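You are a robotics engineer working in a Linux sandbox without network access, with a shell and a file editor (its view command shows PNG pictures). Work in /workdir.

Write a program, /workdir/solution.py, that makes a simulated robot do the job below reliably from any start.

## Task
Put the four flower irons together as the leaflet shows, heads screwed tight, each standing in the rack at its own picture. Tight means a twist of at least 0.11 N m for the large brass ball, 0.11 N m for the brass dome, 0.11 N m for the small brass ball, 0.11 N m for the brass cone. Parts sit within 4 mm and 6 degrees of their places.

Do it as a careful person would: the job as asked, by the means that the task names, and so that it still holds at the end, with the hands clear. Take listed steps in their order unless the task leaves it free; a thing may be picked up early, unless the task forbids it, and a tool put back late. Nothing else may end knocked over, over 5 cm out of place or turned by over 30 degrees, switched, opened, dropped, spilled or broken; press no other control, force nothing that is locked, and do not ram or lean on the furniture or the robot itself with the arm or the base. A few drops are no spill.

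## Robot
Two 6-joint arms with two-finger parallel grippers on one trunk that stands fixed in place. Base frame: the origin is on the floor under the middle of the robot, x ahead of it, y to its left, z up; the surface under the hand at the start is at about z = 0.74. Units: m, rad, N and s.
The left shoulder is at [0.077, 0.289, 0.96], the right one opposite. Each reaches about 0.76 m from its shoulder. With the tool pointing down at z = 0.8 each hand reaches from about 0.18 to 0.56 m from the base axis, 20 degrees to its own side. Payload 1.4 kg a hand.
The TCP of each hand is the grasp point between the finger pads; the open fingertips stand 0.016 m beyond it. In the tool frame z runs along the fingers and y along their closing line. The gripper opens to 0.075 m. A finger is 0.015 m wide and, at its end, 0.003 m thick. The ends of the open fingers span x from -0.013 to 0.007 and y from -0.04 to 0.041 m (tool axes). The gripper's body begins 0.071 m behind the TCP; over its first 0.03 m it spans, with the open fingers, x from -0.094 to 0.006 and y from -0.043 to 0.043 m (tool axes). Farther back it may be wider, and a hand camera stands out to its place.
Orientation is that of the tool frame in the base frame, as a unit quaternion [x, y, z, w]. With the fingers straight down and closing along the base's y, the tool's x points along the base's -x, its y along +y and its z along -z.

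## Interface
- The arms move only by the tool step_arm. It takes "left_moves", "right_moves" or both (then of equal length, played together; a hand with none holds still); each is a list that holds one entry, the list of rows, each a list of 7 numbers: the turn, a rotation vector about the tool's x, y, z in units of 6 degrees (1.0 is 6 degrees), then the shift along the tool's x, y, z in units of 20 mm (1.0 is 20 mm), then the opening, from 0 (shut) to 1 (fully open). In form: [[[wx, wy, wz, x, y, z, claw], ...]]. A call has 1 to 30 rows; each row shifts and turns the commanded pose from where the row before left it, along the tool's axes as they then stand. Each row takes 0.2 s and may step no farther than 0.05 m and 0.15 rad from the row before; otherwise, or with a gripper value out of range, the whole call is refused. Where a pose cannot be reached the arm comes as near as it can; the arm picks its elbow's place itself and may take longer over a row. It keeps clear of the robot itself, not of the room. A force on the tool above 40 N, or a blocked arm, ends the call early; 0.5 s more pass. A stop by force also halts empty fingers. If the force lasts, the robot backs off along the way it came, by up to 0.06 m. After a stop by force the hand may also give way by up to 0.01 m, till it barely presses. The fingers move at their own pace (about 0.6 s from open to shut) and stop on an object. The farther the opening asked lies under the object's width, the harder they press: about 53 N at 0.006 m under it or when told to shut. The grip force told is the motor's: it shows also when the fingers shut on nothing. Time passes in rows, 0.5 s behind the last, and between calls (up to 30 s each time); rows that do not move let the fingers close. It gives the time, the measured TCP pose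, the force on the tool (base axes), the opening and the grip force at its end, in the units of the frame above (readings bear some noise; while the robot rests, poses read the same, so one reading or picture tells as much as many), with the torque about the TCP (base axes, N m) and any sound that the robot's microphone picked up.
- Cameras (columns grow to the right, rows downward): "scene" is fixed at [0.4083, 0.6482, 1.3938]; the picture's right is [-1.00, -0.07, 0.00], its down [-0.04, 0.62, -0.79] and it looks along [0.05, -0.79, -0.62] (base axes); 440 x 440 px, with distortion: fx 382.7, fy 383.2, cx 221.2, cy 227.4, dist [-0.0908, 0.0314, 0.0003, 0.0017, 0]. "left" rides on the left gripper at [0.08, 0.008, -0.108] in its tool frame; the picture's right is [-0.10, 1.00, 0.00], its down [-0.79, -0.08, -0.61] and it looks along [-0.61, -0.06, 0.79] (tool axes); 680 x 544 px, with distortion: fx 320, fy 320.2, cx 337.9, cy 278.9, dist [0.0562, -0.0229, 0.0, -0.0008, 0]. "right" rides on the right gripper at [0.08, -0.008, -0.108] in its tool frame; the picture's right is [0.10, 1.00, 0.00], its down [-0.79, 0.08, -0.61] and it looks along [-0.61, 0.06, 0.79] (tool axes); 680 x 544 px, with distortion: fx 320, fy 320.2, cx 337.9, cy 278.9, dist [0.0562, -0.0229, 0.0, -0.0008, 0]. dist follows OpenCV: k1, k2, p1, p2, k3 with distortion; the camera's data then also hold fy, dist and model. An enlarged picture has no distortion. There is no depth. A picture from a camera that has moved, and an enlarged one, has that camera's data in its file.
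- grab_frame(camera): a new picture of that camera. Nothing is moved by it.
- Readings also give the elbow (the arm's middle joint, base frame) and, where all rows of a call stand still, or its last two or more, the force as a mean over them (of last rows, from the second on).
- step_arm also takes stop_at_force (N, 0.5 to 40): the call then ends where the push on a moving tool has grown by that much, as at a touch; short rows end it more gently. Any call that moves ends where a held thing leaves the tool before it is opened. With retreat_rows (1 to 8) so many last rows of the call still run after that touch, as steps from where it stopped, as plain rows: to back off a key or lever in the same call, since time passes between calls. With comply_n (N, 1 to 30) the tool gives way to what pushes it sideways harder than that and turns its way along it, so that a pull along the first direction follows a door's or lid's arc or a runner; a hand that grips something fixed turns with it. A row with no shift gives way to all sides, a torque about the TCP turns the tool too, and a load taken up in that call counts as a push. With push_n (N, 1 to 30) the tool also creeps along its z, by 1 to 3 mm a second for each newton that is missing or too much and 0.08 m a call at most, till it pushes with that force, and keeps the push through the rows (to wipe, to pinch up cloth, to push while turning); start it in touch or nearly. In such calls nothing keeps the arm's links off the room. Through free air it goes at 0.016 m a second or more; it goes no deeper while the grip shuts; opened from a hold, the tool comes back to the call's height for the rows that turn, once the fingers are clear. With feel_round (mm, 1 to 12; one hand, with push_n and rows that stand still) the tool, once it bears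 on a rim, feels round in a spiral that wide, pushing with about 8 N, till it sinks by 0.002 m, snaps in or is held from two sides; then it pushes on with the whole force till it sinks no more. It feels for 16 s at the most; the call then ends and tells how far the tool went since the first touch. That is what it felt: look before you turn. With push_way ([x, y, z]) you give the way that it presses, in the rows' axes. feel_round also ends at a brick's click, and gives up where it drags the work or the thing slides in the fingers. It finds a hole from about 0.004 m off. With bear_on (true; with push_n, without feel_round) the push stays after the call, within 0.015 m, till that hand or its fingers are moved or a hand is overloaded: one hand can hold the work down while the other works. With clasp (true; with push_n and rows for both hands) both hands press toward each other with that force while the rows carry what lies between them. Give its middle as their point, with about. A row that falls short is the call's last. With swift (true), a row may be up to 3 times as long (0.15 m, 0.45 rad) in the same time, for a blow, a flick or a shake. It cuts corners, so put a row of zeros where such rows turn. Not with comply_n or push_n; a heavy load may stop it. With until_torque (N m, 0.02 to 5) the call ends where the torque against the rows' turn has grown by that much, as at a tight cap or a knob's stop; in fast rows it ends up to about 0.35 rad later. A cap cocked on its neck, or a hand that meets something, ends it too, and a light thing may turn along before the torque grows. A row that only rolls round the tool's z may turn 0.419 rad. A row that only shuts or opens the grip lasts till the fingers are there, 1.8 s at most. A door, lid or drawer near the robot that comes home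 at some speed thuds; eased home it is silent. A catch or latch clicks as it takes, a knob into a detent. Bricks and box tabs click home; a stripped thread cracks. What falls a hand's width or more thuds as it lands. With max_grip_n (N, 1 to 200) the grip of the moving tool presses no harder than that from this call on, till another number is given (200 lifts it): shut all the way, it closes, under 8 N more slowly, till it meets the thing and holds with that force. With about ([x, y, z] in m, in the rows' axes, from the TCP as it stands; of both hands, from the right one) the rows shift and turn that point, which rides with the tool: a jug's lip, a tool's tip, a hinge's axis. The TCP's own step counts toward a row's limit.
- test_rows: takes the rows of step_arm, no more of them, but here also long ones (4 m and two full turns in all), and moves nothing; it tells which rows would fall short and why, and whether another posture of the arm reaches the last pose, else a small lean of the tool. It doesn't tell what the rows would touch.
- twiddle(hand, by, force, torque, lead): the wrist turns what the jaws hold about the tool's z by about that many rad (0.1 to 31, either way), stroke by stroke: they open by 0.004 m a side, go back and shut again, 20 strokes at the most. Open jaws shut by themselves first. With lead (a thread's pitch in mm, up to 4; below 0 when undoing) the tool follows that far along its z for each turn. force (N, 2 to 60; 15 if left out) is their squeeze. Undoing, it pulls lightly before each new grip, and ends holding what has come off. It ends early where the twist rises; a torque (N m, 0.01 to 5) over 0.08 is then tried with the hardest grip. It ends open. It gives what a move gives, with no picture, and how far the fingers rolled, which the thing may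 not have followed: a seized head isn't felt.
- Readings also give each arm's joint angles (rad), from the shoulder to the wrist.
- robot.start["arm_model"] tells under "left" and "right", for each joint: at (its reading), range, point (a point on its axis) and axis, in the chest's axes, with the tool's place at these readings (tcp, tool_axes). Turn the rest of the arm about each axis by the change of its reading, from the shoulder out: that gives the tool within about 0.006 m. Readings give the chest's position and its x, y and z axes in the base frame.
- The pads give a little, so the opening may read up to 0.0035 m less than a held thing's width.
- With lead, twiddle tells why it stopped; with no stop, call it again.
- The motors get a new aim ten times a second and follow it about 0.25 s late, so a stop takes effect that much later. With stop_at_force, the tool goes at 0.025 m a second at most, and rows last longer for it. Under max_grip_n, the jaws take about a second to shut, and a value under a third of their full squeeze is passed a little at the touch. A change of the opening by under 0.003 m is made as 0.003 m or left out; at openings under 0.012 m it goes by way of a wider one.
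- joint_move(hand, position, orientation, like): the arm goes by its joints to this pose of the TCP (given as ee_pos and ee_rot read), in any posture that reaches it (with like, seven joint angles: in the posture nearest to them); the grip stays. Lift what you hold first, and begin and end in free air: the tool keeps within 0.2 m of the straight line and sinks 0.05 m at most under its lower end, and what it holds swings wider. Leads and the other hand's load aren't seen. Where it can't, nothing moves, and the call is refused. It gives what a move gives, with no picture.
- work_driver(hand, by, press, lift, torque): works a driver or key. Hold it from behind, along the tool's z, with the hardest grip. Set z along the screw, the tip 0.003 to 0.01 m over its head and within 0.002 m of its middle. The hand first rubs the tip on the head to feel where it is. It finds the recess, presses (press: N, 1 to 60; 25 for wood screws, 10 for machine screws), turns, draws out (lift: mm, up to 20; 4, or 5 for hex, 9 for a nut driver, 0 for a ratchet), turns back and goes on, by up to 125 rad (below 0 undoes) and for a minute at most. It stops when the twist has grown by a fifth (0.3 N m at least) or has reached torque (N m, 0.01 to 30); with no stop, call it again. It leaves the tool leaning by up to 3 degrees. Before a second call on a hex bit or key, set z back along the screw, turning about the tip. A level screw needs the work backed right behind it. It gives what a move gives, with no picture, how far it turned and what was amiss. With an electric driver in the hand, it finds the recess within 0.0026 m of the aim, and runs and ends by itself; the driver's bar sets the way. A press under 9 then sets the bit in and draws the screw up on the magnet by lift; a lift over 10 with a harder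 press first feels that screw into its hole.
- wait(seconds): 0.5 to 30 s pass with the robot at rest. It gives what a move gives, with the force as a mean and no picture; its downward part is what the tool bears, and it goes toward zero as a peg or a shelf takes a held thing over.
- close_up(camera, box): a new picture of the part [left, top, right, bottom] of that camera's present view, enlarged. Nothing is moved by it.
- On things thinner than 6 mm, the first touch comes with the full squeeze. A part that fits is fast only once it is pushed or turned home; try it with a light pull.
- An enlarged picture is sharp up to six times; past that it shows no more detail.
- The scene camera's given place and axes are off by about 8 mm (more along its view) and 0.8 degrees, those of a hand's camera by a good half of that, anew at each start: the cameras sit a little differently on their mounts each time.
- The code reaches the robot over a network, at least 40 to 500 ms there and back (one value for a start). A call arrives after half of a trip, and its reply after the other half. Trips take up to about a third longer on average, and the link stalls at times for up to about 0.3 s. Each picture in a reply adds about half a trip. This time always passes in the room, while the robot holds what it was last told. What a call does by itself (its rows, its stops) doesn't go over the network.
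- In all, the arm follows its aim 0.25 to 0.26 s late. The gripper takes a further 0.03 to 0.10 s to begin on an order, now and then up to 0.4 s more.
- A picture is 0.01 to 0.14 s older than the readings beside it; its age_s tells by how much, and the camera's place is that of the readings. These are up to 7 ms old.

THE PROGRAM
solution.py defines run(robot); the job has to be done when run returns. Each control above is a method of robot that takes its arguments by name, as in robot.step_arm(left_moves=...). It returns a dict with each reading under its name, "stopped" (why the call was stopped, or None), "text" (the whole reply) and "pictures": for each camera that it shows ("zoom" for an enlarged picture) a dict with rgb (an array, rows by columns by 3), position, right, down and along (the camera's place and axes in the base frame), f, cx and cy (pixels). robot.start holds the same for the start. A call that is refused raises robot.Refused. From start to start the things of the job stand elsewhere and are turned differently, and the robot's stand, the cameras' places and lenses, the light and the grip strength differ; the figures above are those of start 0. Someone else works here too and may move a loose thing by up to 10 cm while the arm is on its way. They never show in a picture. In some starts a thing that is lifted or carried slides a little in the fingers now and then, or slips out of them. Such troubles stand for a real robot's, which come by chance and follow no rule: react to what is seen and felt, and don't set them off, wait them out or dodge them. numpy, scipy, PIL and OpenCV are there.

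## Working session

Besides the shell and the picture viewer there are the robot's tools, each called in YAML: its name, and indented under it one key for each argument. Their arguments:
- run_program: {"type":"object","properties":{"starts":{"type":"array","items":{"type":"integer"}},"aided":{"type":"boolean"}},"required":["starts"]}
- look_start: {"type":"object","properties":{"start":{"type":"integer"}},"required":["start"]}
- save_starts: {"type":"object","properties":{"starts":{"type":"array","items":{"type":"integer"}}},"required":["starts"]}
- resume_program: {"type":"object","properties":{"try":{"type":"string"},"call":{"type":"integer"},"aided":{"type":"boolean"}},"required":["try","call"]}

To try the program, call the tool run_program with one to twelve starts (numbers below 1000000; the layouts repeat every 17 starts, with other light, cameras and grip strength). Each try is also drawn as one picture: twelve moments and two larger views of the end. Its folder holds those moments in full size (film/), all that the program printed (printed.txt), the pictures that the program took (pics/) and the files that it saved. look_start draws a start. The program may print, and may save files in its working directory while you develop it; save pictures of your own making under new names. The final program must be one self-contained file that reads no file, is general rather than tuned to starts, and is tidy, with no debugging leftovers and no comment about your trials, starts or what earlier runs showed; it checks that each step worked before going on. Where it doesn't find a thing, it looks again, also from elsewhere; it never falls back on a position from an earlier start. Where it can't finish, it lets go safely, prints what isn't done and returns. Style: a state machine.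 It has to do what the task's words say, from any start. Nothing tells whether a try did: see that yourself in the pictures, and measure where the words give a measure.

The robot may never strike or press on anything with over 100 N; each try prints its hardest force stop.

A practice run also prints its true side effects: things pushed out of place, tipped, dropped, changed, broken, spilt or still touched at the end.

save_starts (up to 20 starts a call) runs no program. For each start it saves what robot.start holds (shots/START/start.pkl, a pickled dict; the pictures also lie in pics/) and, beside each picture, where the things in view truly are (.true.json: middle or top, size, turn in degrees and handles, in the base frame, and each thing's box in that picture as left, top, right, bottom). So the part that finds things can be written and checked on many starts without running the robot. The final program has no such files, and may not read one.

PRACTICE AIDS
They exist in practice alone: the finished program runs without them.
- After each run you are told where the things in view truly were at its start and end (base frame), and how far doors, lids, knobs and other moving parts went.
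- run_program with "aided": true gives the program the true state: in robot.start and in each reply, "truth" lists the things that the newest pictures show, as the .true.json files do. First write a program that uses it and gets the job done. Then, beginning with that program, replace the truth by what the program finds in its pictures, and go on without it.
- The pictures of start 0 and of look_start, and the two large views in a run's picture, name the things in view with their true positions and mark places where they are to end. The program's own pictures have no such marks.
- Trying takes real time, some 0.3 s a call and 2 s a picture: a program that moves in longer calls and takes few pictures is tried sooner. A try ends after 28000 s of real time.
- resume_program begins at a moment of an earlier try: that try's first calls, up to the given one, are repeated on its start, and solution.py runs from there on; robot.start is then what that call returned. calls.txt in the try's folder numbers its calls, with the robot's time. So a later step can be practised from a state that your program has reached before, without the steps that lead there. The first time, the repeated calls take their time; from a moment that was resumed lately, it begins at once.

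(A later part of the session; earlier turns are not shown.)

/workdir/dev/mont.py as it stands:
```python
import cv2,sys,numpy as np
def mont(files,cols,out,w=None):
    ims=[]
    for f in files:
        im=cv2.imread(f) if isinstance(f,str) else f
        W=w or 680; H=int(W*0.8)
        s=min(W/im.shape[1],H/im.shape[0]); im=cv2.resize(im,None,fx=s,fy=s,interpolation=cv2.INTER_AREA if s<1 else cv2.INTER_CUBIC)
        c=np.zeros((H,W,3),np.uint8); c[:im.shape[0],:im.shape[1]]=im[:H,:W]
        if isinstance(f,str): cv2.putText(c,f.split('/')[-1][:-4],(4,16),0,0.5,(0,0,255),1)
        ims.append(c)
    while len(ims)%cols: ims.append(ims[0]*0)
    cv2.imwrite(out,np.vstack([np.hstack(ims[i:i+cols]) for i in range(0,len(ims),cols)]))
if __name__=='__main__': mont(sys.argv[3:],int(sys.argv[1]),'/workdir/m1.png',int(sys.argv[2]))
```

```bash
cd /workdir; grep -h "DRILL drop" runs/039_*/log.txt | cut -c1-140; echo; grep -v "fit#\|nudge\|in hand" runs/039_start51/log.txt | sed -n '/handle for the brass dome/,$p' | cut -c1-200 | head -90
```

```text
 189  300.9 DRILL drop handle for the brass dome at [564.4  34.5 890.7] tilt 19
  99  156.1 DRILL drop handle for the brass cone at [364.  121.  843.1] tilt 68
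 281  448.8 DRILL drop guard for the large brass ball at [446.5 138.9 921.5] tilt 0
1080 1900.5 DRILL drop setting the brass cone on at [603.2   4.2 842. ] tilt 42
 121  224.2 DRILL drop handle for the small brass ball at [499.3 113.  833.2] tilt 60
 176  298.8 DRILL drop handle for the brass dome at [546.4  30.  885. ] tilt 9
 228  367.1 DRILL drop handle for the brass dome at [540.   69.4 885.3] tilt 9
 411  658.6 DRILL drop guard for the small brass ball at [363.8 185.7 880.6] tilt 1
 169  346.4 DRILL drop handle for the brass dome at [510.7  87.  893.2] tilt 22
 126  168.2 DRILL drop handle for the large brass ball at [461.3  42.2 892.9] tilt 24
 429  624.3 DRILL drop guard for the large brass ball at [454.9 -48.  931.9] tilt 0
 239  372.8 DRILL drop handle for the brass dome at [460.6 161.1 891. ] tilt 17
 361  559.8 DRILL drop guard for the small brass ball at [438.7 112.5 930. ] tilt 1
 865 1478.7 DRILL drop setting the small brass ball on at [448.3 165.1 913.8] tilt 12
 938 1587.1 DRILL drop screwing the small brass ball tight at [415.3 130.  875. ] tilt 4

   0    0.0 DRILL plan ['handle for the brass dome', 'guard for the large brass ball', 'setting the small brass ball on', 'screwing the brass cone tight|back']
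   0    0.0 STATE calibrate | set up | real 1
   1    3.1    sweep l 1 to [292.4 359.  990.8] miss [-2.4  1.  -0.7 -0.2 -0.1  0.1]
   2    5.6    sweep r 1 to [ 390.9  -68.6 1018.6] miss [-0.2  2.1 -0.6 -0.  -0.   0.4]
   4    9.1    sweep r 1 to [ 290.1 -358.2  989.7] miss [-0.2 -1.8  0.3  0.1 -0.2 -0.2]
   5   12.1    sweep l 1 to [489.6 153.8 961.1] miss [-1.2 -1.5 -2.7 -0.1  0.2 -0.1]
   7   15.1    sweep l 1 to [439.4 121.  936.2] miss [-1.2 -1.4  2.2  0.  -0.3  0.2]
   9   18.1    sweep l 1 to [387.7  15.1 945.3] miss [ 1.3 -1.1  0.2  0.2  0.1  0. ]
  11   21.2    sweep l 1 to [504.2 110.5 984. ] miss [ 1.1  2.6 -2.4  0.   0.4  0. ]
  13   25.8    sweep l 1 to [611.6 208.5 990.6] miss [-0.5  3.1  2.9 -0.  -0.9 -0. ]
  15   30.9    sweep l 1 to [467.1 185.3 927.8] miss [-0.6  1.5  1.3 -0.3  0.   0.2]
  17   35.5    sweep l 1 to [520.5 200.6 986.8] miss [-1.6 -0.4  2.4  0.6 -0.4 -0.1]
  19   38.9    sweep l 1 to [558.1 -24.  892.6] miss [-0.1 -1.8 -1.7  0.3  0.2  0. ]
  21   44.2    sweep l 1 to [497.3  78.2 999.9] miss [ 0.1  1.6  3.6 -0.1 -0.2  0.1]
  23   49.5    sweep l 1 to [292.  360.1 989.7] miss [-2.  -0.1  0.3 -0.1  0.1  0.8]
  24   53.4    sweep r 1 to [ 490.4 -232.5  931.9] miss [-0.2  0.9 -0.9  0.2  0.   0.5]
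  26   56.6    sweep r 1 to [ 432.5 -140.6  947.6] miss [-1.3  1.5  1.9  0.1 -0.1 -0.4]
  28   59.5    sweep r 1 to [ 398.5 -117.2  988.8] miss [-0.9  0.6  0.2 -0.   0.2 -0.1]
  30   62.3    sweep r 1 to [ 473.8  -53.8 1050.8] miss [ 0.5 -0.7 -1.   0.1  0.7 -0.5]
  32   67.9    sweep r 1 to [ 600.2 -167.5  934.1] miss [ 0.8 -3.2 -2.   0.   0.  -0.2]
  34   72.3    sweep r 1 to [ 584.2 -218.2  907.9] miss [ 1.8 -3.5  1.4 -0.2 -0.2 -0.9]
  36   75.7    sweep r 1 to [ 538.9 -185.8  971.9] miss [-1.2 -2.   3.9  0.5 -0.4 -0.3]
  38   79.4    sweep r 1 to [595.7 -24.1 852.9] miss [-0.4  2.6 -2.  -0.3 -0.   0.2]
  40   83.4    sweep r 1 to [ 533.9 -203.   961.4] miss [-0.8 -2.4  3.4  0.1 -0.8 -0.1]
  41   83.4 STATE survey | set up | real 68
  42   88.1    sweep r 1 to [431.4 -51.6 946.6] miss [-1.8  1.8 -1.  -0.1  0.2 -0.2]
  61   98.8    sweep r 1 to [ 367.  -178.8  978.2] miss [ 1.4 -1.6  1.1 -0.  -0.3  0.2]
  73  108.5    sweep r 1 to [ 356.4 -388.2  937.5] miss [-0.5 -1.6 -0.6 -0.1 -0.2 -0.7]
  75  111.9    sweep r 1 to [ 290.7 -361.2  990. ] miss [-0.7  1.2 -0.   0.3  0.2  0.6]
  76  114.2    sweep l 1 to [384.3 239.2 969. ] miss [ 1.5 -1.9 -0.4  0.2 -0.3  0.1]
  79  117.3    sweep l 1 to [510.1 221.8 960. ] miss [-1.  -1.  -1.4 -0.2  0.3  0.1]
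  81  119.8    sweep l 1 to [320.4 207.1 953. ] miss [ 1.3 -1.3  0.8 -0.2 -0.1 -0.3]
  83  123.9    sweep l 1 to [506.4  79.7 956.8] miss [ 0.3 -2.7 -3.3  0.2 -0.2 -0.7]
  85  126.5    sweep l 1 to [ 477.9 -110.4  968.1] miss [-0.7 -2.4 -2.8  0.4 -0.1 -0.2]
  87  132.4    sweep l 1 to [ 298.  -218.8  947.9] miss [-2.6 -1.4  1.6  0.1  0.2 -0.1]
  89  137.3    sweep l 1 to [599.1 315.4 932. ] miss [ 1.3  2.3  2.6  0.2 -0.5  0.2]
  91  140.4    sweep l 1 to [291.3 357.8 990.7] miss [-1.3  2.2 -0.7  0.1  0.2  0.9]
  92  143.6    sweep r 1 to [ 562.9 -424.5  966. ] miss [-0.9  4.1 -3.9  0.1  0.3  0.8]
  94  147.7    sweep r 1 to [ 527.3 -338.8  975.8] miss [-0.2  2.3  1.1 -0.2 -0.3  0.1]
  96  150.2    sweep r 1 to [ 292.5 -355.5  991.1] miss [-2.5 -4.5 -1.1  0.1  0.1  0.1]
  96  150.2 gauge [-4.1 -0.3 -0.   0.   0.  -0.3]
  96  150.2 CHECK handle mid [433.6 110.8 758.2] tilt 91 head -11 err [-0.9  0.5  1.2] true tilt 90 yaw -102.0
  96  150.2 CHECK handle mid [422.   57.3 758.1] tilt 91 head -12 err [-1.1  0.9  1.1] true tilt 90 yaw -102.0
  96  150.2 CHECK handle mid [444.4 161.9 757.7] tilt 90 head -12 err [-0.4  0.6  0.7] true tilt 90 yaw -102.0
  96  150.2 CHECK brass dome mid [499.8 -38.9 754.2] tilt 1 head 23 err [-0.8  1.1 -0.8] true tilt 0 yaw 98.0
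  96  150.2 CHECK brass cone mid [395.1 -13.9 748.7] tilt 110 head -153 err [-0.6  1.6 -0.3] true tilt 110 yaw -152.0
  96  150.2 CHECK large brass ball mid [ 426.2 -183.1  762.8] tilt 73 head -161 err [-2.6  0.6  0.8] true tilt 73 yaw 20.0
  96  150.2 CHECK small brass ball mid [ 342.1 -169.6  750.2] tilt 84 head -147 err [-1.8  0.6  1.2] true tilt 85 yaw 114.0
  96  150.2 CHECK guard mid [ 330.2 -241.3  756.2] tilt 0 head 3 err [-2.3  0.9 -0.8] true tilt 0 yaw 10.0
  96  150.2 CHECK guard mid [ 615.3 -270.   756.1] tilt 0 head -4 err [-1.  -0.3 -0.8] true tilt 0 yaw -33.0
  96  150.2 CHECK guard mid [ 593.  -374.4  756.4] tilt 0 head -18 err [-1.8 -0.8 -0.6] true tilt 0 yaw 88.0
  96  150.2 CHECK guard mid [ 484.2 -371.7  756.2] tilt 0 head -16 err [-2.6 -0.7 -0.8] true tilt 0 yaw 124.0
  96  150.2 CHECK handle mid [456.8 216.4 758.1] tilt 90 head -12 err [0.7 1.2 1.2] true tilt 90 yaw -102.0
  96  150.2 STATE choose | set up | real 154
  96  150.2   plan handle for the brass cone left cost 4.4 handle mid [456.8 216.4 758.1] tilt 90 head -12 tool [479.2 211.5 768.5] tilt 8 az 168 place None
  96  150.2 STATE pick | handle for the brass cone | real 155
  96  150.2  > approach
  98  155.7    sweep l 1 to [485.7 213.8 807.7] miss [-3.  -3.  -4.3  0.2  0.2 -0.2]
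  98  155.7  > find_again
  99  155.7  > grasp
 100  158.7     glide l want [ -7.1  -3.  -39.7   0.5   1.7  -0.2] miss [ 0.  -0.6 -0.7  0.  -0.2  0.2] F [-1.3  0.4  0.6]
 100  158.7    settle l [ 0.  -0.6 -0.7  0.  -0.2  0.2] -> [ 0.  -0.6 -0.7  0.  -0.2  0.2] F [-1.3  0.4  0.6] T [-0.03  0.02 -0.02] w 36.9
 101  160.3    shut l 40 got 36.1 F [-1.7 -0.1  0. ] T [-0.03  0.    0.02] w 21.4
 101  160.3  > lift
 102  163.1     glide l want [ 0.  0. 22.  0.  0.  0.] miss [ 0.3  0.1  1.5 -0.  -0.2 -0. ] F [-1.1  0.3 -1.1]
 102  163.1    settle l [ 0.3  0.1  1.5 -0.  -0.2 -0. ] -> [ 0.3  0.1  1.5 -0.  -0.2 -0. ] F [-1.1  0.3 -1.1] T [ 0.   -0.03 -0.03] w 21.4
 103  163.1 STATE place | handle for the brass cone | real 167
 103  163.1   leaving left cost 0.9 handle mid [455.7 216.2 779. ] tilt 92 head -12 tool [ 589.4 -113.8  844.4] tilt 82 az -59 place None
 103  163.1  > mount
 104  170.0    sweep l 3 to [ 590.8 -110.2  904.8] miss [-1.4 -3.6 -2.9  0.1  0.1 -0.3]
 105  170.0  > watch
 106  173.5    sweep r 1 to [ 579.9 -229.3  886. ] miss [-1.3  2.5 -1.4 -0.  -0.2  0. ]
 106  173.5  > lead_in
 106  173.5  > line_up
 108  173.5   MEASURE [ 0.8  2.3 24.8] sd [1.1 0.9 1.4] tilt [1.  0.3] true mid-axis [1.2 4. ] z 881.0 tilt 1 base tilt 0
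 111  176.1   MEASURE [ 0.4  0.1 14. ] sd [1.1 0.8 1.4] tilt [0.8 0.2] true mid-axis [1.2 1. ] z 871.0 tilt 1 base tilt 0
 114  178.7   MEASURE [-0.9 -0.6  5. ] sd [1.1 0.8 1.4] tilt [0.9 0.3] true mid-axis [0.2 1. ] z 862.0 tilt 1 base tilt 0
 117  181.7   MEASURE [ 0.5 -0.9 -7.3] sd [1.2 0.9 1.3] tilt [0.7 0.3] true mid-axis [ 1.2 -0. ] z 849.0 tilt 1 base tilt 0
 119  186.4  > release
 122  191.0     glide l want [-15.7  26.5  16.6   0.    0.    0. ] miss [ 1.2  1.1  1.8 -0.1 -0.6  0.1] F [ 2.9 -1.7 -0.8]
 124  191.0   MEASURE [  1.1   0.5 -34.4] sd [1.2 0.9 1.4] tilt [-0.4  0.2] true mid-axis [ 1.2 -1. ] z 822.0 tilt 0 base tilt 0
 124  191.0 STATE choose | handle for the brass cone | real 199
 125  196.2    sweep l 1 to [291.3 359.  989.9] miss [-1.3  1.   0.2  0.3  0.2  0.6]
 126  199.2    sweep r 1 to [ 290.6 -360.5  989.9] miss [-0.7  0.5  0.1  0.4 -0.   0.1]
 126  199.2   plan handle for the small brass ball left cost 4.4 handle mid [444.4 161.9 757.7] tilt 90 head -12 tool [466.8 157.1 768. ] tilt 8 az 168 place None
 126  199.2 STATE pick | handle for the small brass ball | real 204
 126  199.2  > approach
 128  204.3    sweep l 1 to [470.4 158.7 805. ] miss [-0.1 -2.4 -2.2  0.1  0.2 -0.2]
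 128  204.3  > find_again
 129  204.3  > grasp
```

```bash
cd /workdir; cat > dev/lg.sh <<'EOF'
#!/bin/bash
# lg.sh run from to [all]
if [ -n "$4" ]; then awk -v a=$2 -v b=$3 '$1>=a && $1<=b' runs/$1/log.txt | cut -c1-200
else awk -v a=$2 -v b=$3 '$1>=a && $1<=b' runs/$1/log.txt | grep -v "fit#\|nudge\|sweep\| > \|glide\|settle" | cut -c1-200; fi
EOF
chmod +x dev/lg.sh; grep -n "TROUBLE" runs/039_start51/log.txt | cut -c1-150; dev/lg.sh 039_start51 155 175 a | head -40; echo ....; dev/lg.sh 039_start51 189 400 a | grep -v "sweep\| > " | grep -v "sup 0.[0-6]" | head -70
```

```text
279: 171  263.7 TROUBLE the fingers do not get round the handle [('pick', 149), ('grasp', 20)]
323: 190  302.1 TROUBLE drill: dropped [('place', 166), ('mount', 122), ('travel', 250)]
473: 264  422.4 TROUBLE the handle is no longer where it lay [('pick', 140)]
566: 310  477.6 TROUBLE the handle is no longer where it lay [('pick', 140)]
 155  237.1     nudge l want [  0.   0. -15.   0.   0.   0.] got [ -0.2   0.3 -15.5  -0.1   0.2  -0.4] F [-1.5  0.7  0.8]
 156  238.9     nudge l want [  0.    0.  -10.1   0.    0.    0. ] got [-0.2  0.3 -9.4 -0.1 -0.1 -0. ] F [-1.1  0.1  1.6]
 156  238.9  > release
 159  243.2     glide l want [-28.5  13.2  15.5   0.    0.    0. ] miss [-0.6 -0.7  2.5 -0.2 -0.2  0. ] F [ 2.2 -1.2 -1.6]
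 160  243.2     fit#117 l handle sup 0.96 seen 0.71 [ 0.  -0.   0.9  0.3  0.8  0. ]
 160  243.2     fit#118 l rack sup 0.55 seen 0.30 [ 0.3 -0.6  0.5 -0.   0.   0. ]
 161  243.2     fit#119 r handle sup 0.87 seen 0.73 [ 0.2  0.8  0.3  0.5 -0.6  0. ]
 161  243.2     fit#120 r rack sup 0.97 seen 0.12 [-1.  -1.6  1.3 -0.4 -0.2 -0.5]
 161  243.2   MEASURE [  1.4   2.  -35.6] sd [1.  0.9 1.2] tilt [-0.3 -0.1] true mid-axis [ 0.4 -0. ] z 822.0 tilt 0 base tilt 0
 161  243.2 STATE choose | handle for the small brass ball | real 258
 162  248.5    sweep l 2 to [293.9 359.9 989.6] miss [-4.   0.1  0.5  0.  -0.3  0.2]
 163  251.3    sweep r 1 to [ 293.9 -358.4  990.1] miss [-4.  -1.7 -0.1 -0.1  0.3 -0.1]
 163  251.3   plan handle for the brass dome left cost 6.3 handle mid [433.6 110.8 758.2] tilt 91 head -11 tool [455.6 106.4 768.2] tilt 5 az 169 place None
 163  251.3 STATE pick | handle for the brass dome | real 262
 163  251.3  > approach
 165  256.5    sweep l 1 to [460.1 109.6 806.9] miss [-2.4 -3.6 -3.7  0.2  0.3 -0. ]
 165  256.5  > find_again
 166  256.5     fit#121 l handle sup 0.94 seen 0.85 [ 1.   0.2  0.6  0.1  0.7 -1. ]
 166  256.5     fit#122 l handle sup 0.95 seen 0.86 [-3.2  0.1  3.2  0.3  1.6 -2. ]
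 166  256.5     fit#123 l handle sup 0.80 seen 0.84 [ 9.1 -1.1  4.5  0.3  1.   3.1]
 166  256.5  > grasp
 167  259.6     glide l want [ -3.4  -3.5 -38.8   0.3   0.9  -1. ] miss [-0.3 -1.6 -0.8  0.2 -0.  -0.2] F [-0.6  0.2 -0.2]
 168  260.6     nudge l want [-0.3 -1.6 -0.8  0.2 -0.  -0.2] got [ 0.6 -2.2 -1.5  0.2 -0.2 -0.4] F [ 4.4 -0.7 -0.6]
 169  261.5     nudge l want [-0.9  0.6  0.7 -0.   0.1  0.2] got [-2.8  0.4 -1.5  0.   0.5  0.3] F [-1.6  2.2 -0.4]
 170  262.7     nudge l want [ 1.8  0.2  2.2 -0.  -0.4 -0. ] got [ 2.3 -0.4  4.7  0.1 -0.4 -0.1] F [ 0.3  0.  -0.3]
 171  263.7     nudge l want [-0.5  0.6 -2.5 -0.1 -0.   0.1] got [-3.1  1.4 -5.5  0.2  0.4 -0. ] F [ 2.6 -1.5 -0.7]
 171  263.7    settle l [-0.3 -1.6 -0.8  0.2 -0.  -0.2] -> [ 2.6 -0.8  3.  -0.3 -0.4  0.1] F [ 2.6 -1.5 -0.7] T [0.   0.02 0.03] w 36.3
 171  263.7 TROUBLE the fingers do not get round the handle [('pick', 149), ('grasp', 20)]
 171  263.7 STATE recover | handle for the brass dome | real 270
 171  263.7  > withdraw
 173  267.1     glide l want [ 1.8 -0.5 24.9  0.   0.   0. ] miss [ 0.8 -0.7  0.7 -0.  -0.2  0.3] F [-2.4  0.  -1. ]
 173  267.1  > withdraw
 174  268.1 STATE inspect | handle for the brass dome | real 272
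 174  268.1  > check_rack
 175  270.8    sweep l 1 to [592.3  17.6 894.2] miss [ 1.6  1.6  3.1 -0.4 -0.4  0.4]
....
 189  300.9 DRILL drop handle for the brass dome at [564.4  34.5 890.7] tilt 19
 190  302.1 TROUBLE drill: dropped [('place', 166), ('mount', 122), ('travel', 250)]
 190  302.1 STATE recover | handle for the brass dome | real 298
 192  304.9    shut l 40 got 40.2 F [-1.   0.6 -0.1] T [0.01 0.05 0.02] w 0.0
 193  306.3 STATE inspect | handle for the brass dome | real 300
 195  309.2     fit#131 l rack sup 0.96 seen 0.55 [ 0.3  0.5  0.2  0.  -0.   0.1]
 208  333.1     fit#138 l handle sup 0.91 seen 0.73 [ 0.3 -0.1  1.  -0.3 -0.2  0. ]
 211  341.1     fit#139 r handle sup 0.93 seen 0.73 [ 0.8 -1.3  0.4 -0.1 -0.1  0. ]
 211  341.1 STATE survey | handle for the brass dome | real 325
 231  366.0 gauge [-4.1 -0.3 -0.   0.   0.  -0.3]
 231  366.0 CHECK handle mid [422.   57.3 758.1] tilt 91 head -12 err [-0.1  0.9  1.1] true tilt 90 yaw -102.0
 231  366.0 CHECK handle mid [593.2 -51.6 822. ] tilt 0 head 0 err [-0.4  0.   0. ] true tilt 0 yaw -106.0
 231  366.0 CHECK brass dome mid [499.8 -38.9 754.2] tilt 1 head 23 err [-0.8  1.1 -0.8] true tilt 0 yaw 98.0
 231  366.0 CHECK brass cone mid [395.1 -13.9 748.7] tilt 110 head -153 err [-0.6  1.6 -0.3] true tilt 110 yaw -152.0
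 231  366.0 CHECK large brass ball mid [ 426.2 -183.1  762.8] tilt 73 head -161 err [-2.6  0.6  0.8] true tilt 73 yaw 20.0
 231  366.0 CHECK small brass ball mid [ 342.1 -169.6  750.2] tilt 84 head -147 err [-1.8  0.6  1.2] true tilt 85 yaw 114.0
 231  366.0 CHECK guard mid [ 330.2 -241.3  756.2] tilt 0 head 3 err [-2.3  0.9 -0.8] true tilt 0 yaw 10.0
 231  366.0 CHECK guard mid [ 615.3 -270.   756.1] tilt 0 head -4 err [-1.  -0.3 -0.8] true tilt 0 yaw -33.0
 231  366.0 CHECK guard mid [ 593.  -374.4  756.4] tilt 0 head -18 err [-1.8 -0.8 -0.6] true tilt 0 yaw 88.0
 231  366.0 CHECK guard mid [ 484.2 -371.7  756.2] tilt 0 head -16 err [-2.6 -0.7 -0.8] true tilt 0 yaw 124.0
 231  366.0 CHECK handle mid [ 594.  -121.6  822. ] tilt 0 head 0 err [-1.2  1.   0. ] true tilt 0 yaw -139.0
 231  366.0 CHECK handle mid [526.7 -32.1 762.2] tilt 87 head -27 err [  1.  -10.9 -12.8] true tilt 68 yaw -117.0
 231  366.0 STATE choose | handle for the brass dome | real 356
 231  366.0   plan handle for the large brass ball left cost 8.9 handle mid [422.   57.3 758.1] tilt 91 head -12 tool [444.3  54.5 768. ] tilt 11 az -128 place None
 231  366.0 STATE pick | handle for the large brass ball | real 357
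 234  371.2     fit#164 l handle sup 0.93 seen 0.84 [-1.9  0.2  0.5  0.1  0.7 -0.8]
 234  371.2     fit#165 l handle sup 0.93 seen 0.84 [-2.8 -0.1  3.1  0.3  1.6 -2.2]
 235  374.2     glide l want [ -6.1  -5.6 -36.6  -0.    1.1  -1. ] miss [ 0.2  0.3 -0.8  0.1 -0.  -0.1] F [-0.2  0.9  0.6]
 235  374.2    settle l [ 0.2  0.3 -0.8  0.1 -0.  -0.1] -> [ 0.2  0.3 -0.8  0.1 -0.  -0.1] F [-0.2  0.9  0.6] T [0.06 0.01 0.03] w 36.9
 236  375.8    shut l 40 got 36.6 F [ 1.5 -0.1  1.9] T [0.11 0.03 0.01] w 21.7
 237  378.6     glide l want [ 0.  0. 22.  0.  0.  0.] miss [-0.5  0.   1.6 -0.  -0.1  0.4] F [ 4.4 -2.5 -0.7]
 237  378.6    settle l [-0.5  0.   1.6 -0.  -0.1  0.4] -> [-0.5  0.   1.6 -0.  -0.1  0.4] F [ 4.4 -2.5 -0.7] T [ 0.04  0.01 -0.01] w 21.7
 238  378.6     fit#166 l handle sup 0.93 seen 0.71 [-1.3 -0.2  1.3 -0.2 -1.3  2.1]
 238  378.6    in hand foot [91.8 -2.9 18.5] slant 84.3 side 1.8
 238  378.6 STATE place | handle for the large brass ball | real 367
 238  378.6   leaving left cost 2.0 handle mid [419.4  56.6 780.3] tilt 90 head -11 tool [588.2  97.1 845.7] tilt 84 az -69 place None
 240  385.6     fit#167 l handle sup 0.92 seen 0.73 [ 0.5 -1.2  0.7 -0.6 -0.2 -0. ]
 240  385.6    in hand foot [90.8 -2.9 20.5] slant 83.7 side 1.9
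 242  389.9     fit#168 l handle sup 0.92 seen 0.73 [ 0.1 -0.1  0.  -0.  -0.1  0. ]
 242  389.9    in hand foot [90.8 -2.8 20.6] slant 83.7 side 1.8
 243  389.9     fit#170 r handle sup 0.97 seen 0.71 [-0.5  1.7 -1.  -0.1  0.1 -0. ]
 243  389.9     fit#171 r rack sup 0.95 seen 0.53 [ 0.4  0.8 -0.2  0.1 -0.2  0. ]
 243  389.9   MEASURE [ 0.5 -2.9 26.6] sd [1.4 0.2 1.4] tilt [0.6 0.7] true mid-axis [-0.2 -2. ] z 884.0 tilt 1 base tilt 0
 244  392.4     nudge l want [ -0.5   2.9 -11.    0.    0.    0. ] got [  0.4   1.  -12.3   0.2  -0.1   0. ] F [ 1.  -0.5 -0.6]
 245  392.4     fit#172 l handle sup 0.88 seen 0.73 [ 0.1 -0.1  0.1 -0.1  0.  -0. ]
 245  392.4    in hand foot [90.7 -2.8 20.7] slant 83.6 side 1.9
 246  392.4     fit#174 r handle sup 0.94 seen 0.76 [ 0.2  1.5 -1.3 -0.2  0.6 -0. ]
 246  392.4     fit#175 r rack sup 0.96 seen 0.42 [ 0.5  0.6 -0.4  0.1 -0.2  0.1]
 246  392.4   MEASURE [ 1.1 -1.8 14.4] sd [1.4 0.2 1.4] tilt [0.4 0.6] true mid-axis [-0.2 -1. ] z 871.0 tilt 1 base tilt 0
 247  395.0     nudge l want [-1.1  1.8 -8.4  0.   0.   0. ] got [-2.   1.2 -8.   0.   0.2  0. ] F [0.4 0.  0.8]
 248  395.0     fit#176 l handle sup 0.89 seen 0.72 [-0.1  0.2 -0.1  0.1 -0.1  0. ]
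 248  395.0    in hand foot [90.8 -2.7 20.5] slant 83.7 side 1.8
 249  395.0     fit#178 r handle sup 0.92 seen 0.75 [ 0.9  1.6 -1.3 -0.3  1.  -0. ]
 249  395.0     fit#179 r rack sup 0.98 seen 0.33 [ 0.4  0.6 -0.1  0.  -0.3  0. ]
 249  395.0   MEASURE [-1.1 -0.3  6.2] sd [1.3 0.2 1.4] tilt [0.4 0.2] true mid-axis [-2.2  0. ] z 863.0 tilt 1 base tilt 0
 250  397.8     nudge l want [  1.1   0.3 -14.7   0.    0.    0. ] got [  0.9   0.7 -15.2  -0.    0.1  -0. ] F [-1.   0.4  0.4]
 251  397.8     fit#180 l handle sup 0.91 seen 0.73 [ 0.  -0.   0.1  0.2 -0.1  0. ]
 251  397.8    in hand foot [90.8 -2.5 20.3] slant 83.9 side 1.6
 252  397.8     fit#182 r handle sup 0.91 seen 0.65 [ 0.5  1.8 -1.2 -0.4 -0.2 -0. ]
 252  397.8     fit#183 r rack sup 0.98 seen 0.25 [-0.1  0.6  0.4 -0.2 -0.4 -0.2]
 252  397.8   MEASURE [ 0.7  0.6 -8.6] sd [1.1 0.2 1.1] tilt [0.3 0.6] true mid-axis [-1.2  1. ] z 848.0 tilt 1 base tilt 0
 253  400.6     nudge l want [  0.   0. -15.   0.   0.   0.] got [ -0.6   0.1 -15.6  -0.    0.   -0. ] F [-1.3  0.   1. ]
 254  402.4     nudge l want [  0.    0.  -11.3   0.    0.    0. ] got [ -0.1  -0.  -11.   -0.   -0.2  -0.1] F [-1.6  0.   1. ]
 257  406.7     glide l want [-11.   29.3  15.7   0.    0.    0. ] miss [ 0.5  2.1  2.   0.1 -0.3  0.1] F [ 2.1 -0.5 -1.4]
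 258  406.7     fit#184 l handle sup 0.85 seen 0.72 [ 1.1 -0.8  0.9  0.4  0.4  0. ]
 259  406.7     fit#186 r handle sup 0.95 seen 0.73 [ 1.7  0.4  0.5  0.2 -0.9  0. ]
 259  406.7     fit#187 r rack sup 1.00 seen 0.26 [ 0.4  0.4 -0.  -0.1 -0.2 -0.3]
 259  406.7   MEASURE [  0.4   0.  -34.5] sd [0.4 0.1 0.3] tilt [-0.2  0.1] true mid-axis [0.8 0. ] z 822.0 tilt 0 base tilt 0
 259  406.7 STATE choose | handle for the large brass ball | real 413
 261  415.9   plan handle for the brass dome right cost 13.4 handle mid [526.7 -32.1 762.2] tilt 87 head -27 tool [514.5 -26.  771.3] tilt 23 az -27 place None
```

```bash
cd /workdir; python3 dev/mont.py 4 440 $(for s in 51 52 53 54 55 56 57; do ls runs/039_start$s/film/11_*; done) $(ls runs/039_start53/film/03_*); for s in 53 54; do grep "TROUBLE\|CHECK handle\|DRILL" runs/039_start$s/log.txt | cut -c1-170 | sed -n '6,22p'; done
```

```text
 121  224.2 DRILL drop handle for the small brass ball at [499.3 113.  833.2] tilt 60
 122  225.2 TROUBLE drill: dropped [('place', 166), ('mount', 122), ('travel', 250)]
 151  274.9 CHECK handle mid [431.5 112.2 758.7] tilt 91 head -5 err [-3.8 -2.1  0.8] true tilt 89 yaw -121.0
 151  274.9 CHECK handle mid [ 579.  -162.8  822. ] tilt 0 head 0 err [-0.4  0.3  0. ] true tilt 0 yaw -135.0
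 151  274.9 CHECK handle mid [426.7  57.4 758.6] tilt 90 head -5 err [-0.8 -0.8  1.6] true tilt 90 yaw -96.0
 151  274.9 CHECK handle mid [431.9 115.4 758.6] tilt 91 head -31 err [-3.3  1.2  0.6] true tilt 89 yaw -121.0
 183  321.3 TROUBLE the cameras do not see the handle at its seat [('place', 166), ('mount', 125), ('lead_in', 92), ('measure', 365)]
 216  374.2 TROUBLE the handle is no longer where it lay [('pick', 140)]
 353  559.5 CHECK handle mid [ 579.  -162.8  822. ] tilt 0 head 0 err [-0.4  0.3  0. ] true tilt 0 yaw -135.0
 353  559.5 CHECK handle mid [589.7 -93.7 822. ] tilt 0 head 0 err [-0.5 -0.6  0. ] true tilt 0 yaw -127.0
 353  559.5 CHECK handle mid [431.9 115.4 758.6] tilt 91 head -31 err [-3.3  1.2  0.6] true tilt 89 yaw -121.0
 387  614.5 TROUBLE the part is not to be found [('choose', 122)]
 703 1044.0 CHECK handle mid [ 579.  -162.8  822. ] tilt 0 head 0 err [-0.4  0.3  0. ] true tilt 0 yaw -135.0
 703 1044.0 CHECK handle mid [589.7 -93.7 822. ] tilt 0 head 0 err [-0.5 -0.6  0. ] true tilt 0 yaw -127.0
 703 1044.0 CHECK handle mid [600.3 -24.5 822. ] tilt 0 head 0 err [-1.5 -0.4  0. ] true tilt 0 yaw -118.0
 703 1044.0 TROUBLE the part is not to be found [('choose', 122)]
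 990 1452.8 CHECK handle mid [ 579.  -162.8  822. ] tilt 0 head 0 err [-0.4  0.3  0. ] true tilt 0 yaw -135.0
 176  298.8 DRILL drop handle for the brass dome at [546.4  30.  885. ] tilt 9
 177  300.0 TROUBLE drill: dropped [('place', 166), ('mount', 122), ('travel', 250)]
 190  319.6 TROUBLE the left hand cannot reach there [('place', 166), ('mount', 125), ('lead_in', 89), ('line_up', 82), ('nudge', 150), ('readings_for', 131)]
 214  373.5 TROUBLE the fingers missed the handle [('pick', 149), ('grasp', 24)]
```

View /workdir/m1.png

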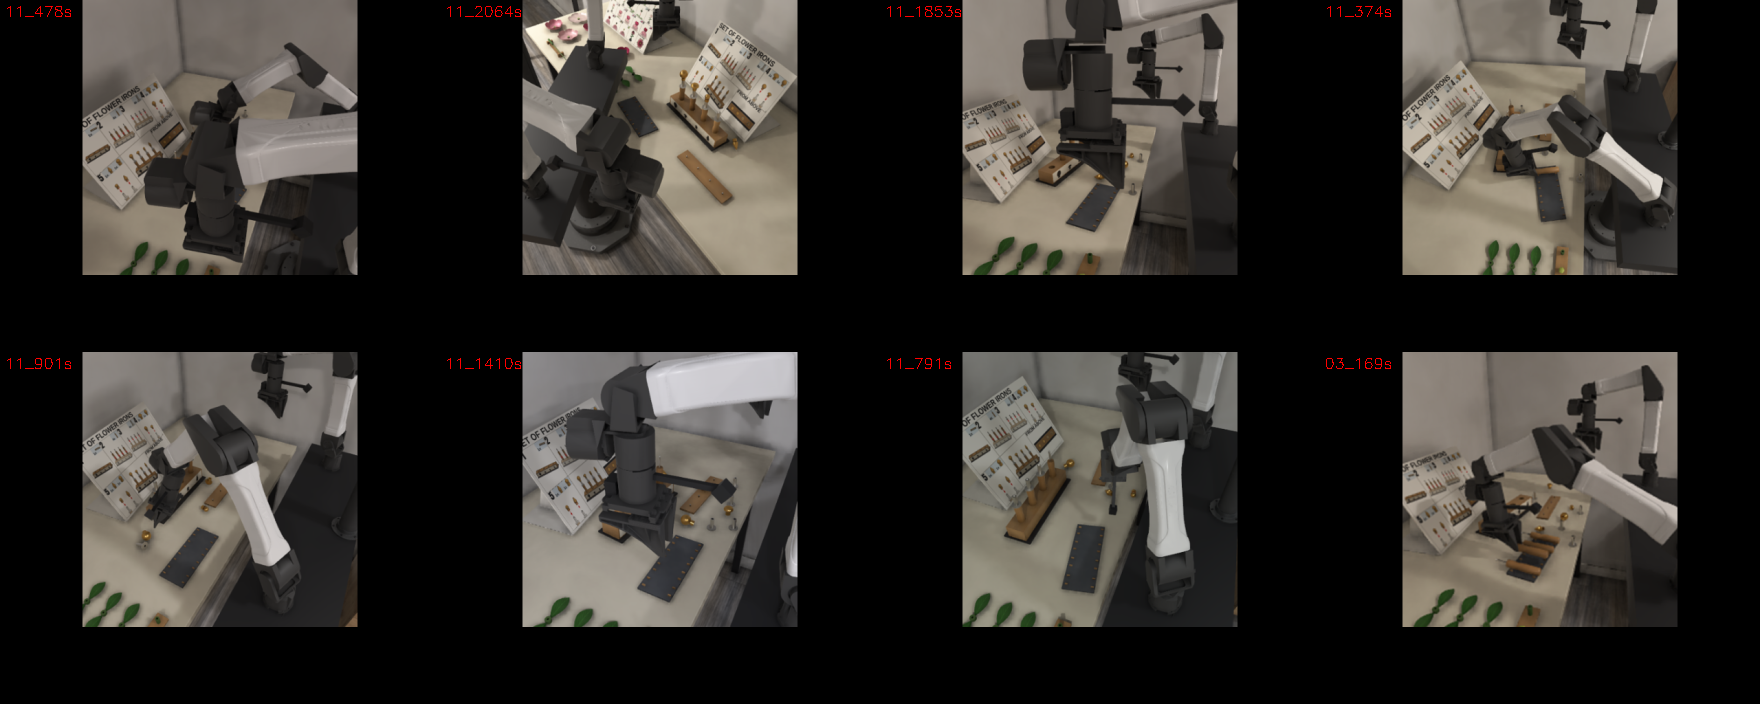

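```bash
cd /workdir; dev/lg.sh 039_start54 176 215 a | grep -v " > " | cut -c1-170 | head -60; echo; echo 55; dev/lg.sh 039_start55 411 560 | grep -v "CHECK [hbls]" | cut -c1-190 | head -50
```

```text
 176  298.8 DRILL drop handle for the brass dome at [546.4  30.  885. ] tilt 9
 177  300.0 TROUBLE drill: dropped [('place', 166), ('mount', 122), ('travel', 250)]
 177  300.0 STATE recover | handle for the brass dome | real 302
 179  302.8    shut l 40 got 34.1 F [0.4 0.  1.4] T [ 0.06  0.01 -0.04] w 21.6
 179  302.8 STATE inspect | handle for the brass dome | real 304
 180  306.1    sweep r 1 to [ 553.1 -111.2  953.7] miss [ 0.4  1.  -1.1  0.2  0.1 -0.1]
 181  306.1     fit#123 r rack sup 0.90 seen 0.52 [-0.6  0.6 -0.1 -0.1 -0.1 -0. ]
 182  309.1    sweep r 1 to [ 588.7 -202.9  935.3] miss [ 0.1 -1.6  4.   0.3 -0.9  0.1]
 183  309.1     fit#124 r handle sup 0.90 seen 0.72 [-0.3 -0.1 -0.2  0.5 -0.   0. ]
 184  309.1     fit#125 r handle sup 0.90 seen 0.74 [-0.4  0.1 -0.3  0.8 -0.1  0. ]
 184  309.1 STATE place | handle for the brass dome | real 313
 184  309.1   leaving left cost 0.6 handle mid [547.3  29.9 886.1] tilt 9 head -1 tool [547.6  19.2 815.7] tilt 70 az -21 place None
 185  313.4    sweep r 1 to [ 292.2 -358.5  988.9] miss [-2.3 -1.5  1.1 -0.1 -0.2 -0.6]
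 186  314.7    sweep l 1 to [549.4  19.3 879.4] miss [-1.9 -0.  -6.2  0.8  0.3 -0.2]
 187  314.7     fit#126 l handle sup 0.45 seen 0.61 [ 0.9 -1.6 -1.4  3.1  1.6 -0. ]
 187  314.7     fit#127 l handle sup 0.48 seen 0.95 [ 23.1 -11.   -5.6  13.4  26.2  -0.3]
 187  314.7    in hand foot [56.5  1.2 20.8] slant 99.1 side -2.2
 188  319.6    sweep r 1 to [ 487.1 -106.  1007.1] miss [-1.3  2.5 -1.2  0.3  0.   0.6]
 189  319.6     fit#128 l handle sup 0.54 seen 0.94 [ 0.5 -0.3  0.1 -0.2 -0.6 -0. ]
 189  319.6     fit#129 l handle sup 0.55 seen 0.94 [ 0.7 -0.4  0.1 -0.2 -0.6 -0. ]
 189  319.6    in hand foot [56.3  1.1 22.1] slant 98.5 side -2.2
 189  319.6     fit#130 l rack sup 0.70 seen 0.25 [-0.3 -0.8 -0.9  0.  -0.   0.1]
 190  319.6     fit#131 r handle sup 0.00 seen 0.00 [0. 0. 0. 0. 0. 0.]
 190  319.6   MEASURE [-3.5  4.2 31.8] sd [3.3 2.8 2.8] tilt [-12.4 -25.2] true mid-axis [-2.6  2.1] z 857.0 tilt 8 base tilt 0
 190  319.6 TROUBLE the left hand cannot reach there [('place', 166), ('mount', 125), ('lead_in', 89), ('line_up', 82), ('nudge', 150), ('readings_for', 131)]
 190  319.6 STATE recover | handle for the brass dome | real 326
 192  322.7    shut l 40 got 33.6 F [-0.2  0.6  1.5] T [ 0.07  0.11 -0.03] w 21.6
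 192  322.7 STATE inspect | handle for the brass dome | real 328
 193  326.2    sweep r 1 to [ 519.6 -134.9  901. ] miss [-1.1  1.7 -0.9 -0.3  0.1 -0.1]
 194  326.2     fit#132 r rack sup 0.92 seen 0.83 [-0.7  0.2 -0.4 -0.  -0.   0. ]
 195  329.6    sweep r 2 to [504.  -90.2 927.7] miss [-0.7  2.2  3.3  0.3 -0.8  0.7]
 196  329.6     fit#133 r handle sup 0.87 seen 0.72 [-0.3  0.6  0.3  0.2 -0.1  0. ]
 197  332.4    sweep r 1 to [ 467.7 -158.8  951.2] miss [-1.  -2.  -0.3  0.2  0.1 -0.3]
 198  332.4     fit#134 r handle sup 0.92 seen 0.67 [-0.5 -0.5  1.3  0.1 -0.3  0. ]
 198  332.4 STATE place | handle for the brass dome | real 340
 198  332.4   leaving left cost 8.4 handle mid [581.    5.1 880.3] tilt 28 head -26 tool [308.6  47.7 781.5] tilt 8 az -42 place [270.9  84.1 751.4]
 199  337.2    sweep r 1 to [ 291.  -357.3  989.8] miss [-1.1 -2.6  0.2 -0.   0.  -0.3]
 200  341.4    sweep l 2 to [344.2  30.9 830.7] miss [-35.7  16.8 -27.2   4.4   8.2  -0.2]
 201  341.4     fit#135 l handle sup 0.00 seen 0.00 [0. 0. 0. 0. 0. 0.]
 201  341.4     fit#136 l handle sup 0.44 seen 0.95 [ 3.4 -3.1 -6.8 -6.5 -6.7 -1.3]
 201  341.4    in hand foot [54.6  1.8 41.3] slant 89.1 side -3.1
 202  347.6     glide l want [-35.6  16.8 -31.1   4.4   8.2  -0.2] miss [-35.   17.9 -30.6   4.1   8.5   0.2] F [ 2.7 -1.  12.6]
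 203  351.4     nudge l want [-35.   17.9 -30.6   4.1   8.5   0.2] got [ 2.1 -6.8 -7.7 -1.1 -0.3  0.2] F [ 5.2 -1.1 19.2]
 204  355.0     nudge l want [-37.1  24.6 -22.9   5.2   8.9  -0.1] got [-114.9   75.2  -56.6   15.7   26.6    1. ] F [ 0.2  0.2 -0.9]
 204  355.0    settle l [-35.   17.9 -30.6   4.1   8.5   0.2] -> [ 77.9 -50.6  33.7 -10.6 -17.7  -1.1] F [ 0.2  0.2 -0.9] T [-0.02 -0.05 -0.01] w 21.3
 206  357.3   # step_arm ['heard: thud']
 207  359.5     glide l want [ 5.  -2.1 34.6  0.   0.   0. ] miss [ 1.7 -1.8  0.1 -0.2 -0.3  0.1] F [-0.7 -0.1 -0.8]
 207  359.5 STATE choose | handle for the brass dome | real 368
 208  362.8    sweep l 2 to [289.2 358.9 989.9] miss [ 0.7  1.1  0.1 -0.1 -0.2  0.1]
 208  362.8   plan handle for the brass dome left cost 4.0 handle mid [411.1 118.6 758.4] tilt 90 head 14 tool [433.4 124.  768.7] tilt 8 az -166 place None
 208  362.8 STATE pick | handle for the brass dome | real 370
 210  367.6    sweep l 1 to [435.4 127.8 805.4] miss [ 1.3 -2.9 -1.9 -0.  -0.1  0.2]
 211  367.6     fit#137 l handle sup 0.91 seen 0.90 [-0.9 -2.8 -0.3 -0.4  1.7 -0.1]
 211  367.6     fit#138 l handle sup 0.91 seen 0.90 [-0.1 -0.8  2.7 -0.5  1.7 -2. ]
 211  367.6     fit#139 l handle sup 0.58 seen 1.00 [-1.4 -1.  -0.9 -0.6  3.5  1.6]
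 212  370.8     glide l want [ -2.6  -6.5 -37.7  -0.4   1.6   0. ] miss [-0.1 -1.3 -0.4 -0.2 -0.1  0.1] F [-2.6  2.   1.1]
 213  371.9     nudge l want [-0.1 -1.3 -0.4 -0.2 -0.1  0.1] got [-0.7 -1.7 -0.6 -0.6  0.1  0.3] F [ 1.7 -0.1 -0.2]
 213  371.9    settle l [-0.1 -1.3 -0.4 -0.2 -0.1  0.1] -> [ 0.6  0.4  0.2  0.3 -0.2 -0.2] F [ 1.7 -0.1 -0.2] T [ 0.04  0.01 -0.03] w 36.3
 214  373.5    shut l 40 got 38.3 F [-0.8  0.8  0.4] T [-0.01 -0.01  0.01] w 26.0
 214  373.5 TROUBLE the fingers missed the handle [('pick', 149), ('grasp', 24)]

55
 411  658.6 DRILL drop guard for the small brass ball at [363.8 185.7 880.6] tilt 1
 412  659.9   # step_arm ['heard: thud']
 412  659.9 TROUBLE drill: dropped [('place', 166), ('mount', 122), ('travel', 250)]
 412  659.9 STATE recover | guard for the small brass ball | real 711
 414  662.7    shut r 30 got 30.3 F [-0.3  0.8 -1.3] T [-0.05 -0.06  0.01] w 0.0
 415  664.0 STATE inspect | guard for the small brass ball | real 713
 439  699.1 STATE survey | guard for the small brass ball | real 749
 503  798.4 gauge [-11.9   0.5   0.    0.    0.    0.1]
 503  798.4 CHECK guard mid [547.  125.9 868.8] tilt 0 head 0 err [ 1.2 -0.  -0.2] true tilt 0 yaw -148.0
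 503  798.4 CHECK guard mid [551.2 -84.  868.8] tilt 0 head 0 err [ 0.8  0.  -0.2] true tilt 0 yaw 178.0
 503  798.4 CHECK guard mid [548.4  56.  868.8] tilt 0 head 0 err [ 1.4 -0.  -0.2] true tilt 0 yaw 94.0
 503  798.4 CHECK guard mid [338.8 156.  753.1] tilt 103 head -129 err [ 0.1 -0.4 -1.9] true tilt 103 yaw 169.0
 503  798.4 STATE choose | guard for the small brass ball | real 871
 503  798.4   plan guard for the small brass ball left cost 20.4 guard mid [338.8 156.  753.1] tilt 103 head -129 tool [333.5 149.6 761.3] tilt 3 az 51 place None
 503  798.4 STATE pick | guard for the small brass ball | real 875
 506  807.7 TROUBLE no grip brings the guard to its seat [('pick', 134)]
 506  807.7 STATE recover | guard for the small brass ball | real 881
 508  810.5 STATE inspect | guard for the small brass ball | real 882
 525  832.1 STATE survey | guard for the small brass ball | real 906
 529  840.8 gauge [-11.9   0.5   0.    0.    0.    0.1]
 529  840.8 CHECK guard mid [547.  125.9 868.8] tilt 0 head 0 err [ 1.2 -0.  -0.2] true tilt 0 yaw -148.0
 529  840.8 CHECK guard mid [551.2 -84.  868.8] tilt 0 head 0 err [ 0.8  0.  -0.2] true tilt 0 yaw 178.0
 529  840.8 CHECK guard mid [548.4  56.  868.8] tilt 0 head 0 err [ 1.4 -0.  -0.2] true tilt 0 yaw 94.0
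 529  840.8 CHECK guard mid [339.4 156.  752.6] tilt 101 head -130 err [ 0.6 -0.5 -2.4] true tilt 103 yaw 169.0
 529  840.8 STATE choose | guard for the small brass ball | real 914
 529  840.8   plan guard for the small brass ball left cost 9.8 guard mid [339.4 156.  752.6] tilt 101 head -130 tool [333.1 148.5 761. ] tilt 11 az 50 place None
 529  840.8 STATE pick | guard for the small brass ball | real 914
 538  859.2    shut l 30 got 27.9 F [0.1 0.2 5. ] T [0.01 0.04 0.03] w 10.6
 540  862.4    in hand foot [24.9 -0.2  4.9] slant 99.6 side 0.5
 540  862.4 STATE place | guard for the small brass ball | real 934
 540  862.4   leaving left cost 13.7 guard mid [339.3 157.9 777. ] tilt 102 head -129 tool [455.  296.3 757.1] tilt 4 az 91 place [455.  321.5 754.1]
 542  870.0    in hand foot [24.9 -0.1  4.9] slant 99.7 side 0.5
 546  877.7 STATE choose | guard for the small brass ball | real 951
 547  881.5   plan guard for the small brass ball left cost 5.2 guard mid [456.5 304.9 749.9] tilt 104 head -90 tool [456.5 293.  757.1] tilt 24 az 90 place None
 547  881.5 STATE pick | guard for the small brass ball | real 953
 554  893.9    shut l 30 got 28.4 F [-0.7 -0.3  0.9] T [-0.05 -0.01 -0.02] w 10.6
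 556  896.7    in hand foot [24.3 -0.  14.8] slant 79.9 side 0.2
 556  896.7 STATE place | guard for the small brass ball | real 966
 556  896.7   leaving left cost 1.3 guard mid [456.9 305.9 770.6] tilt 104 head -90 tool [540.4  -9.9 878.4] tilt 80 az -24 place None
 557  901.2   # step_arm ['stopped in row 7 (left hand): the held thing left the tool; the commanded pose is now the measured one']
 557  901.2 STATE recover | guard for the small brass ball | real 971
 557  901.2 stopped
 557  901.2 END real 971
```

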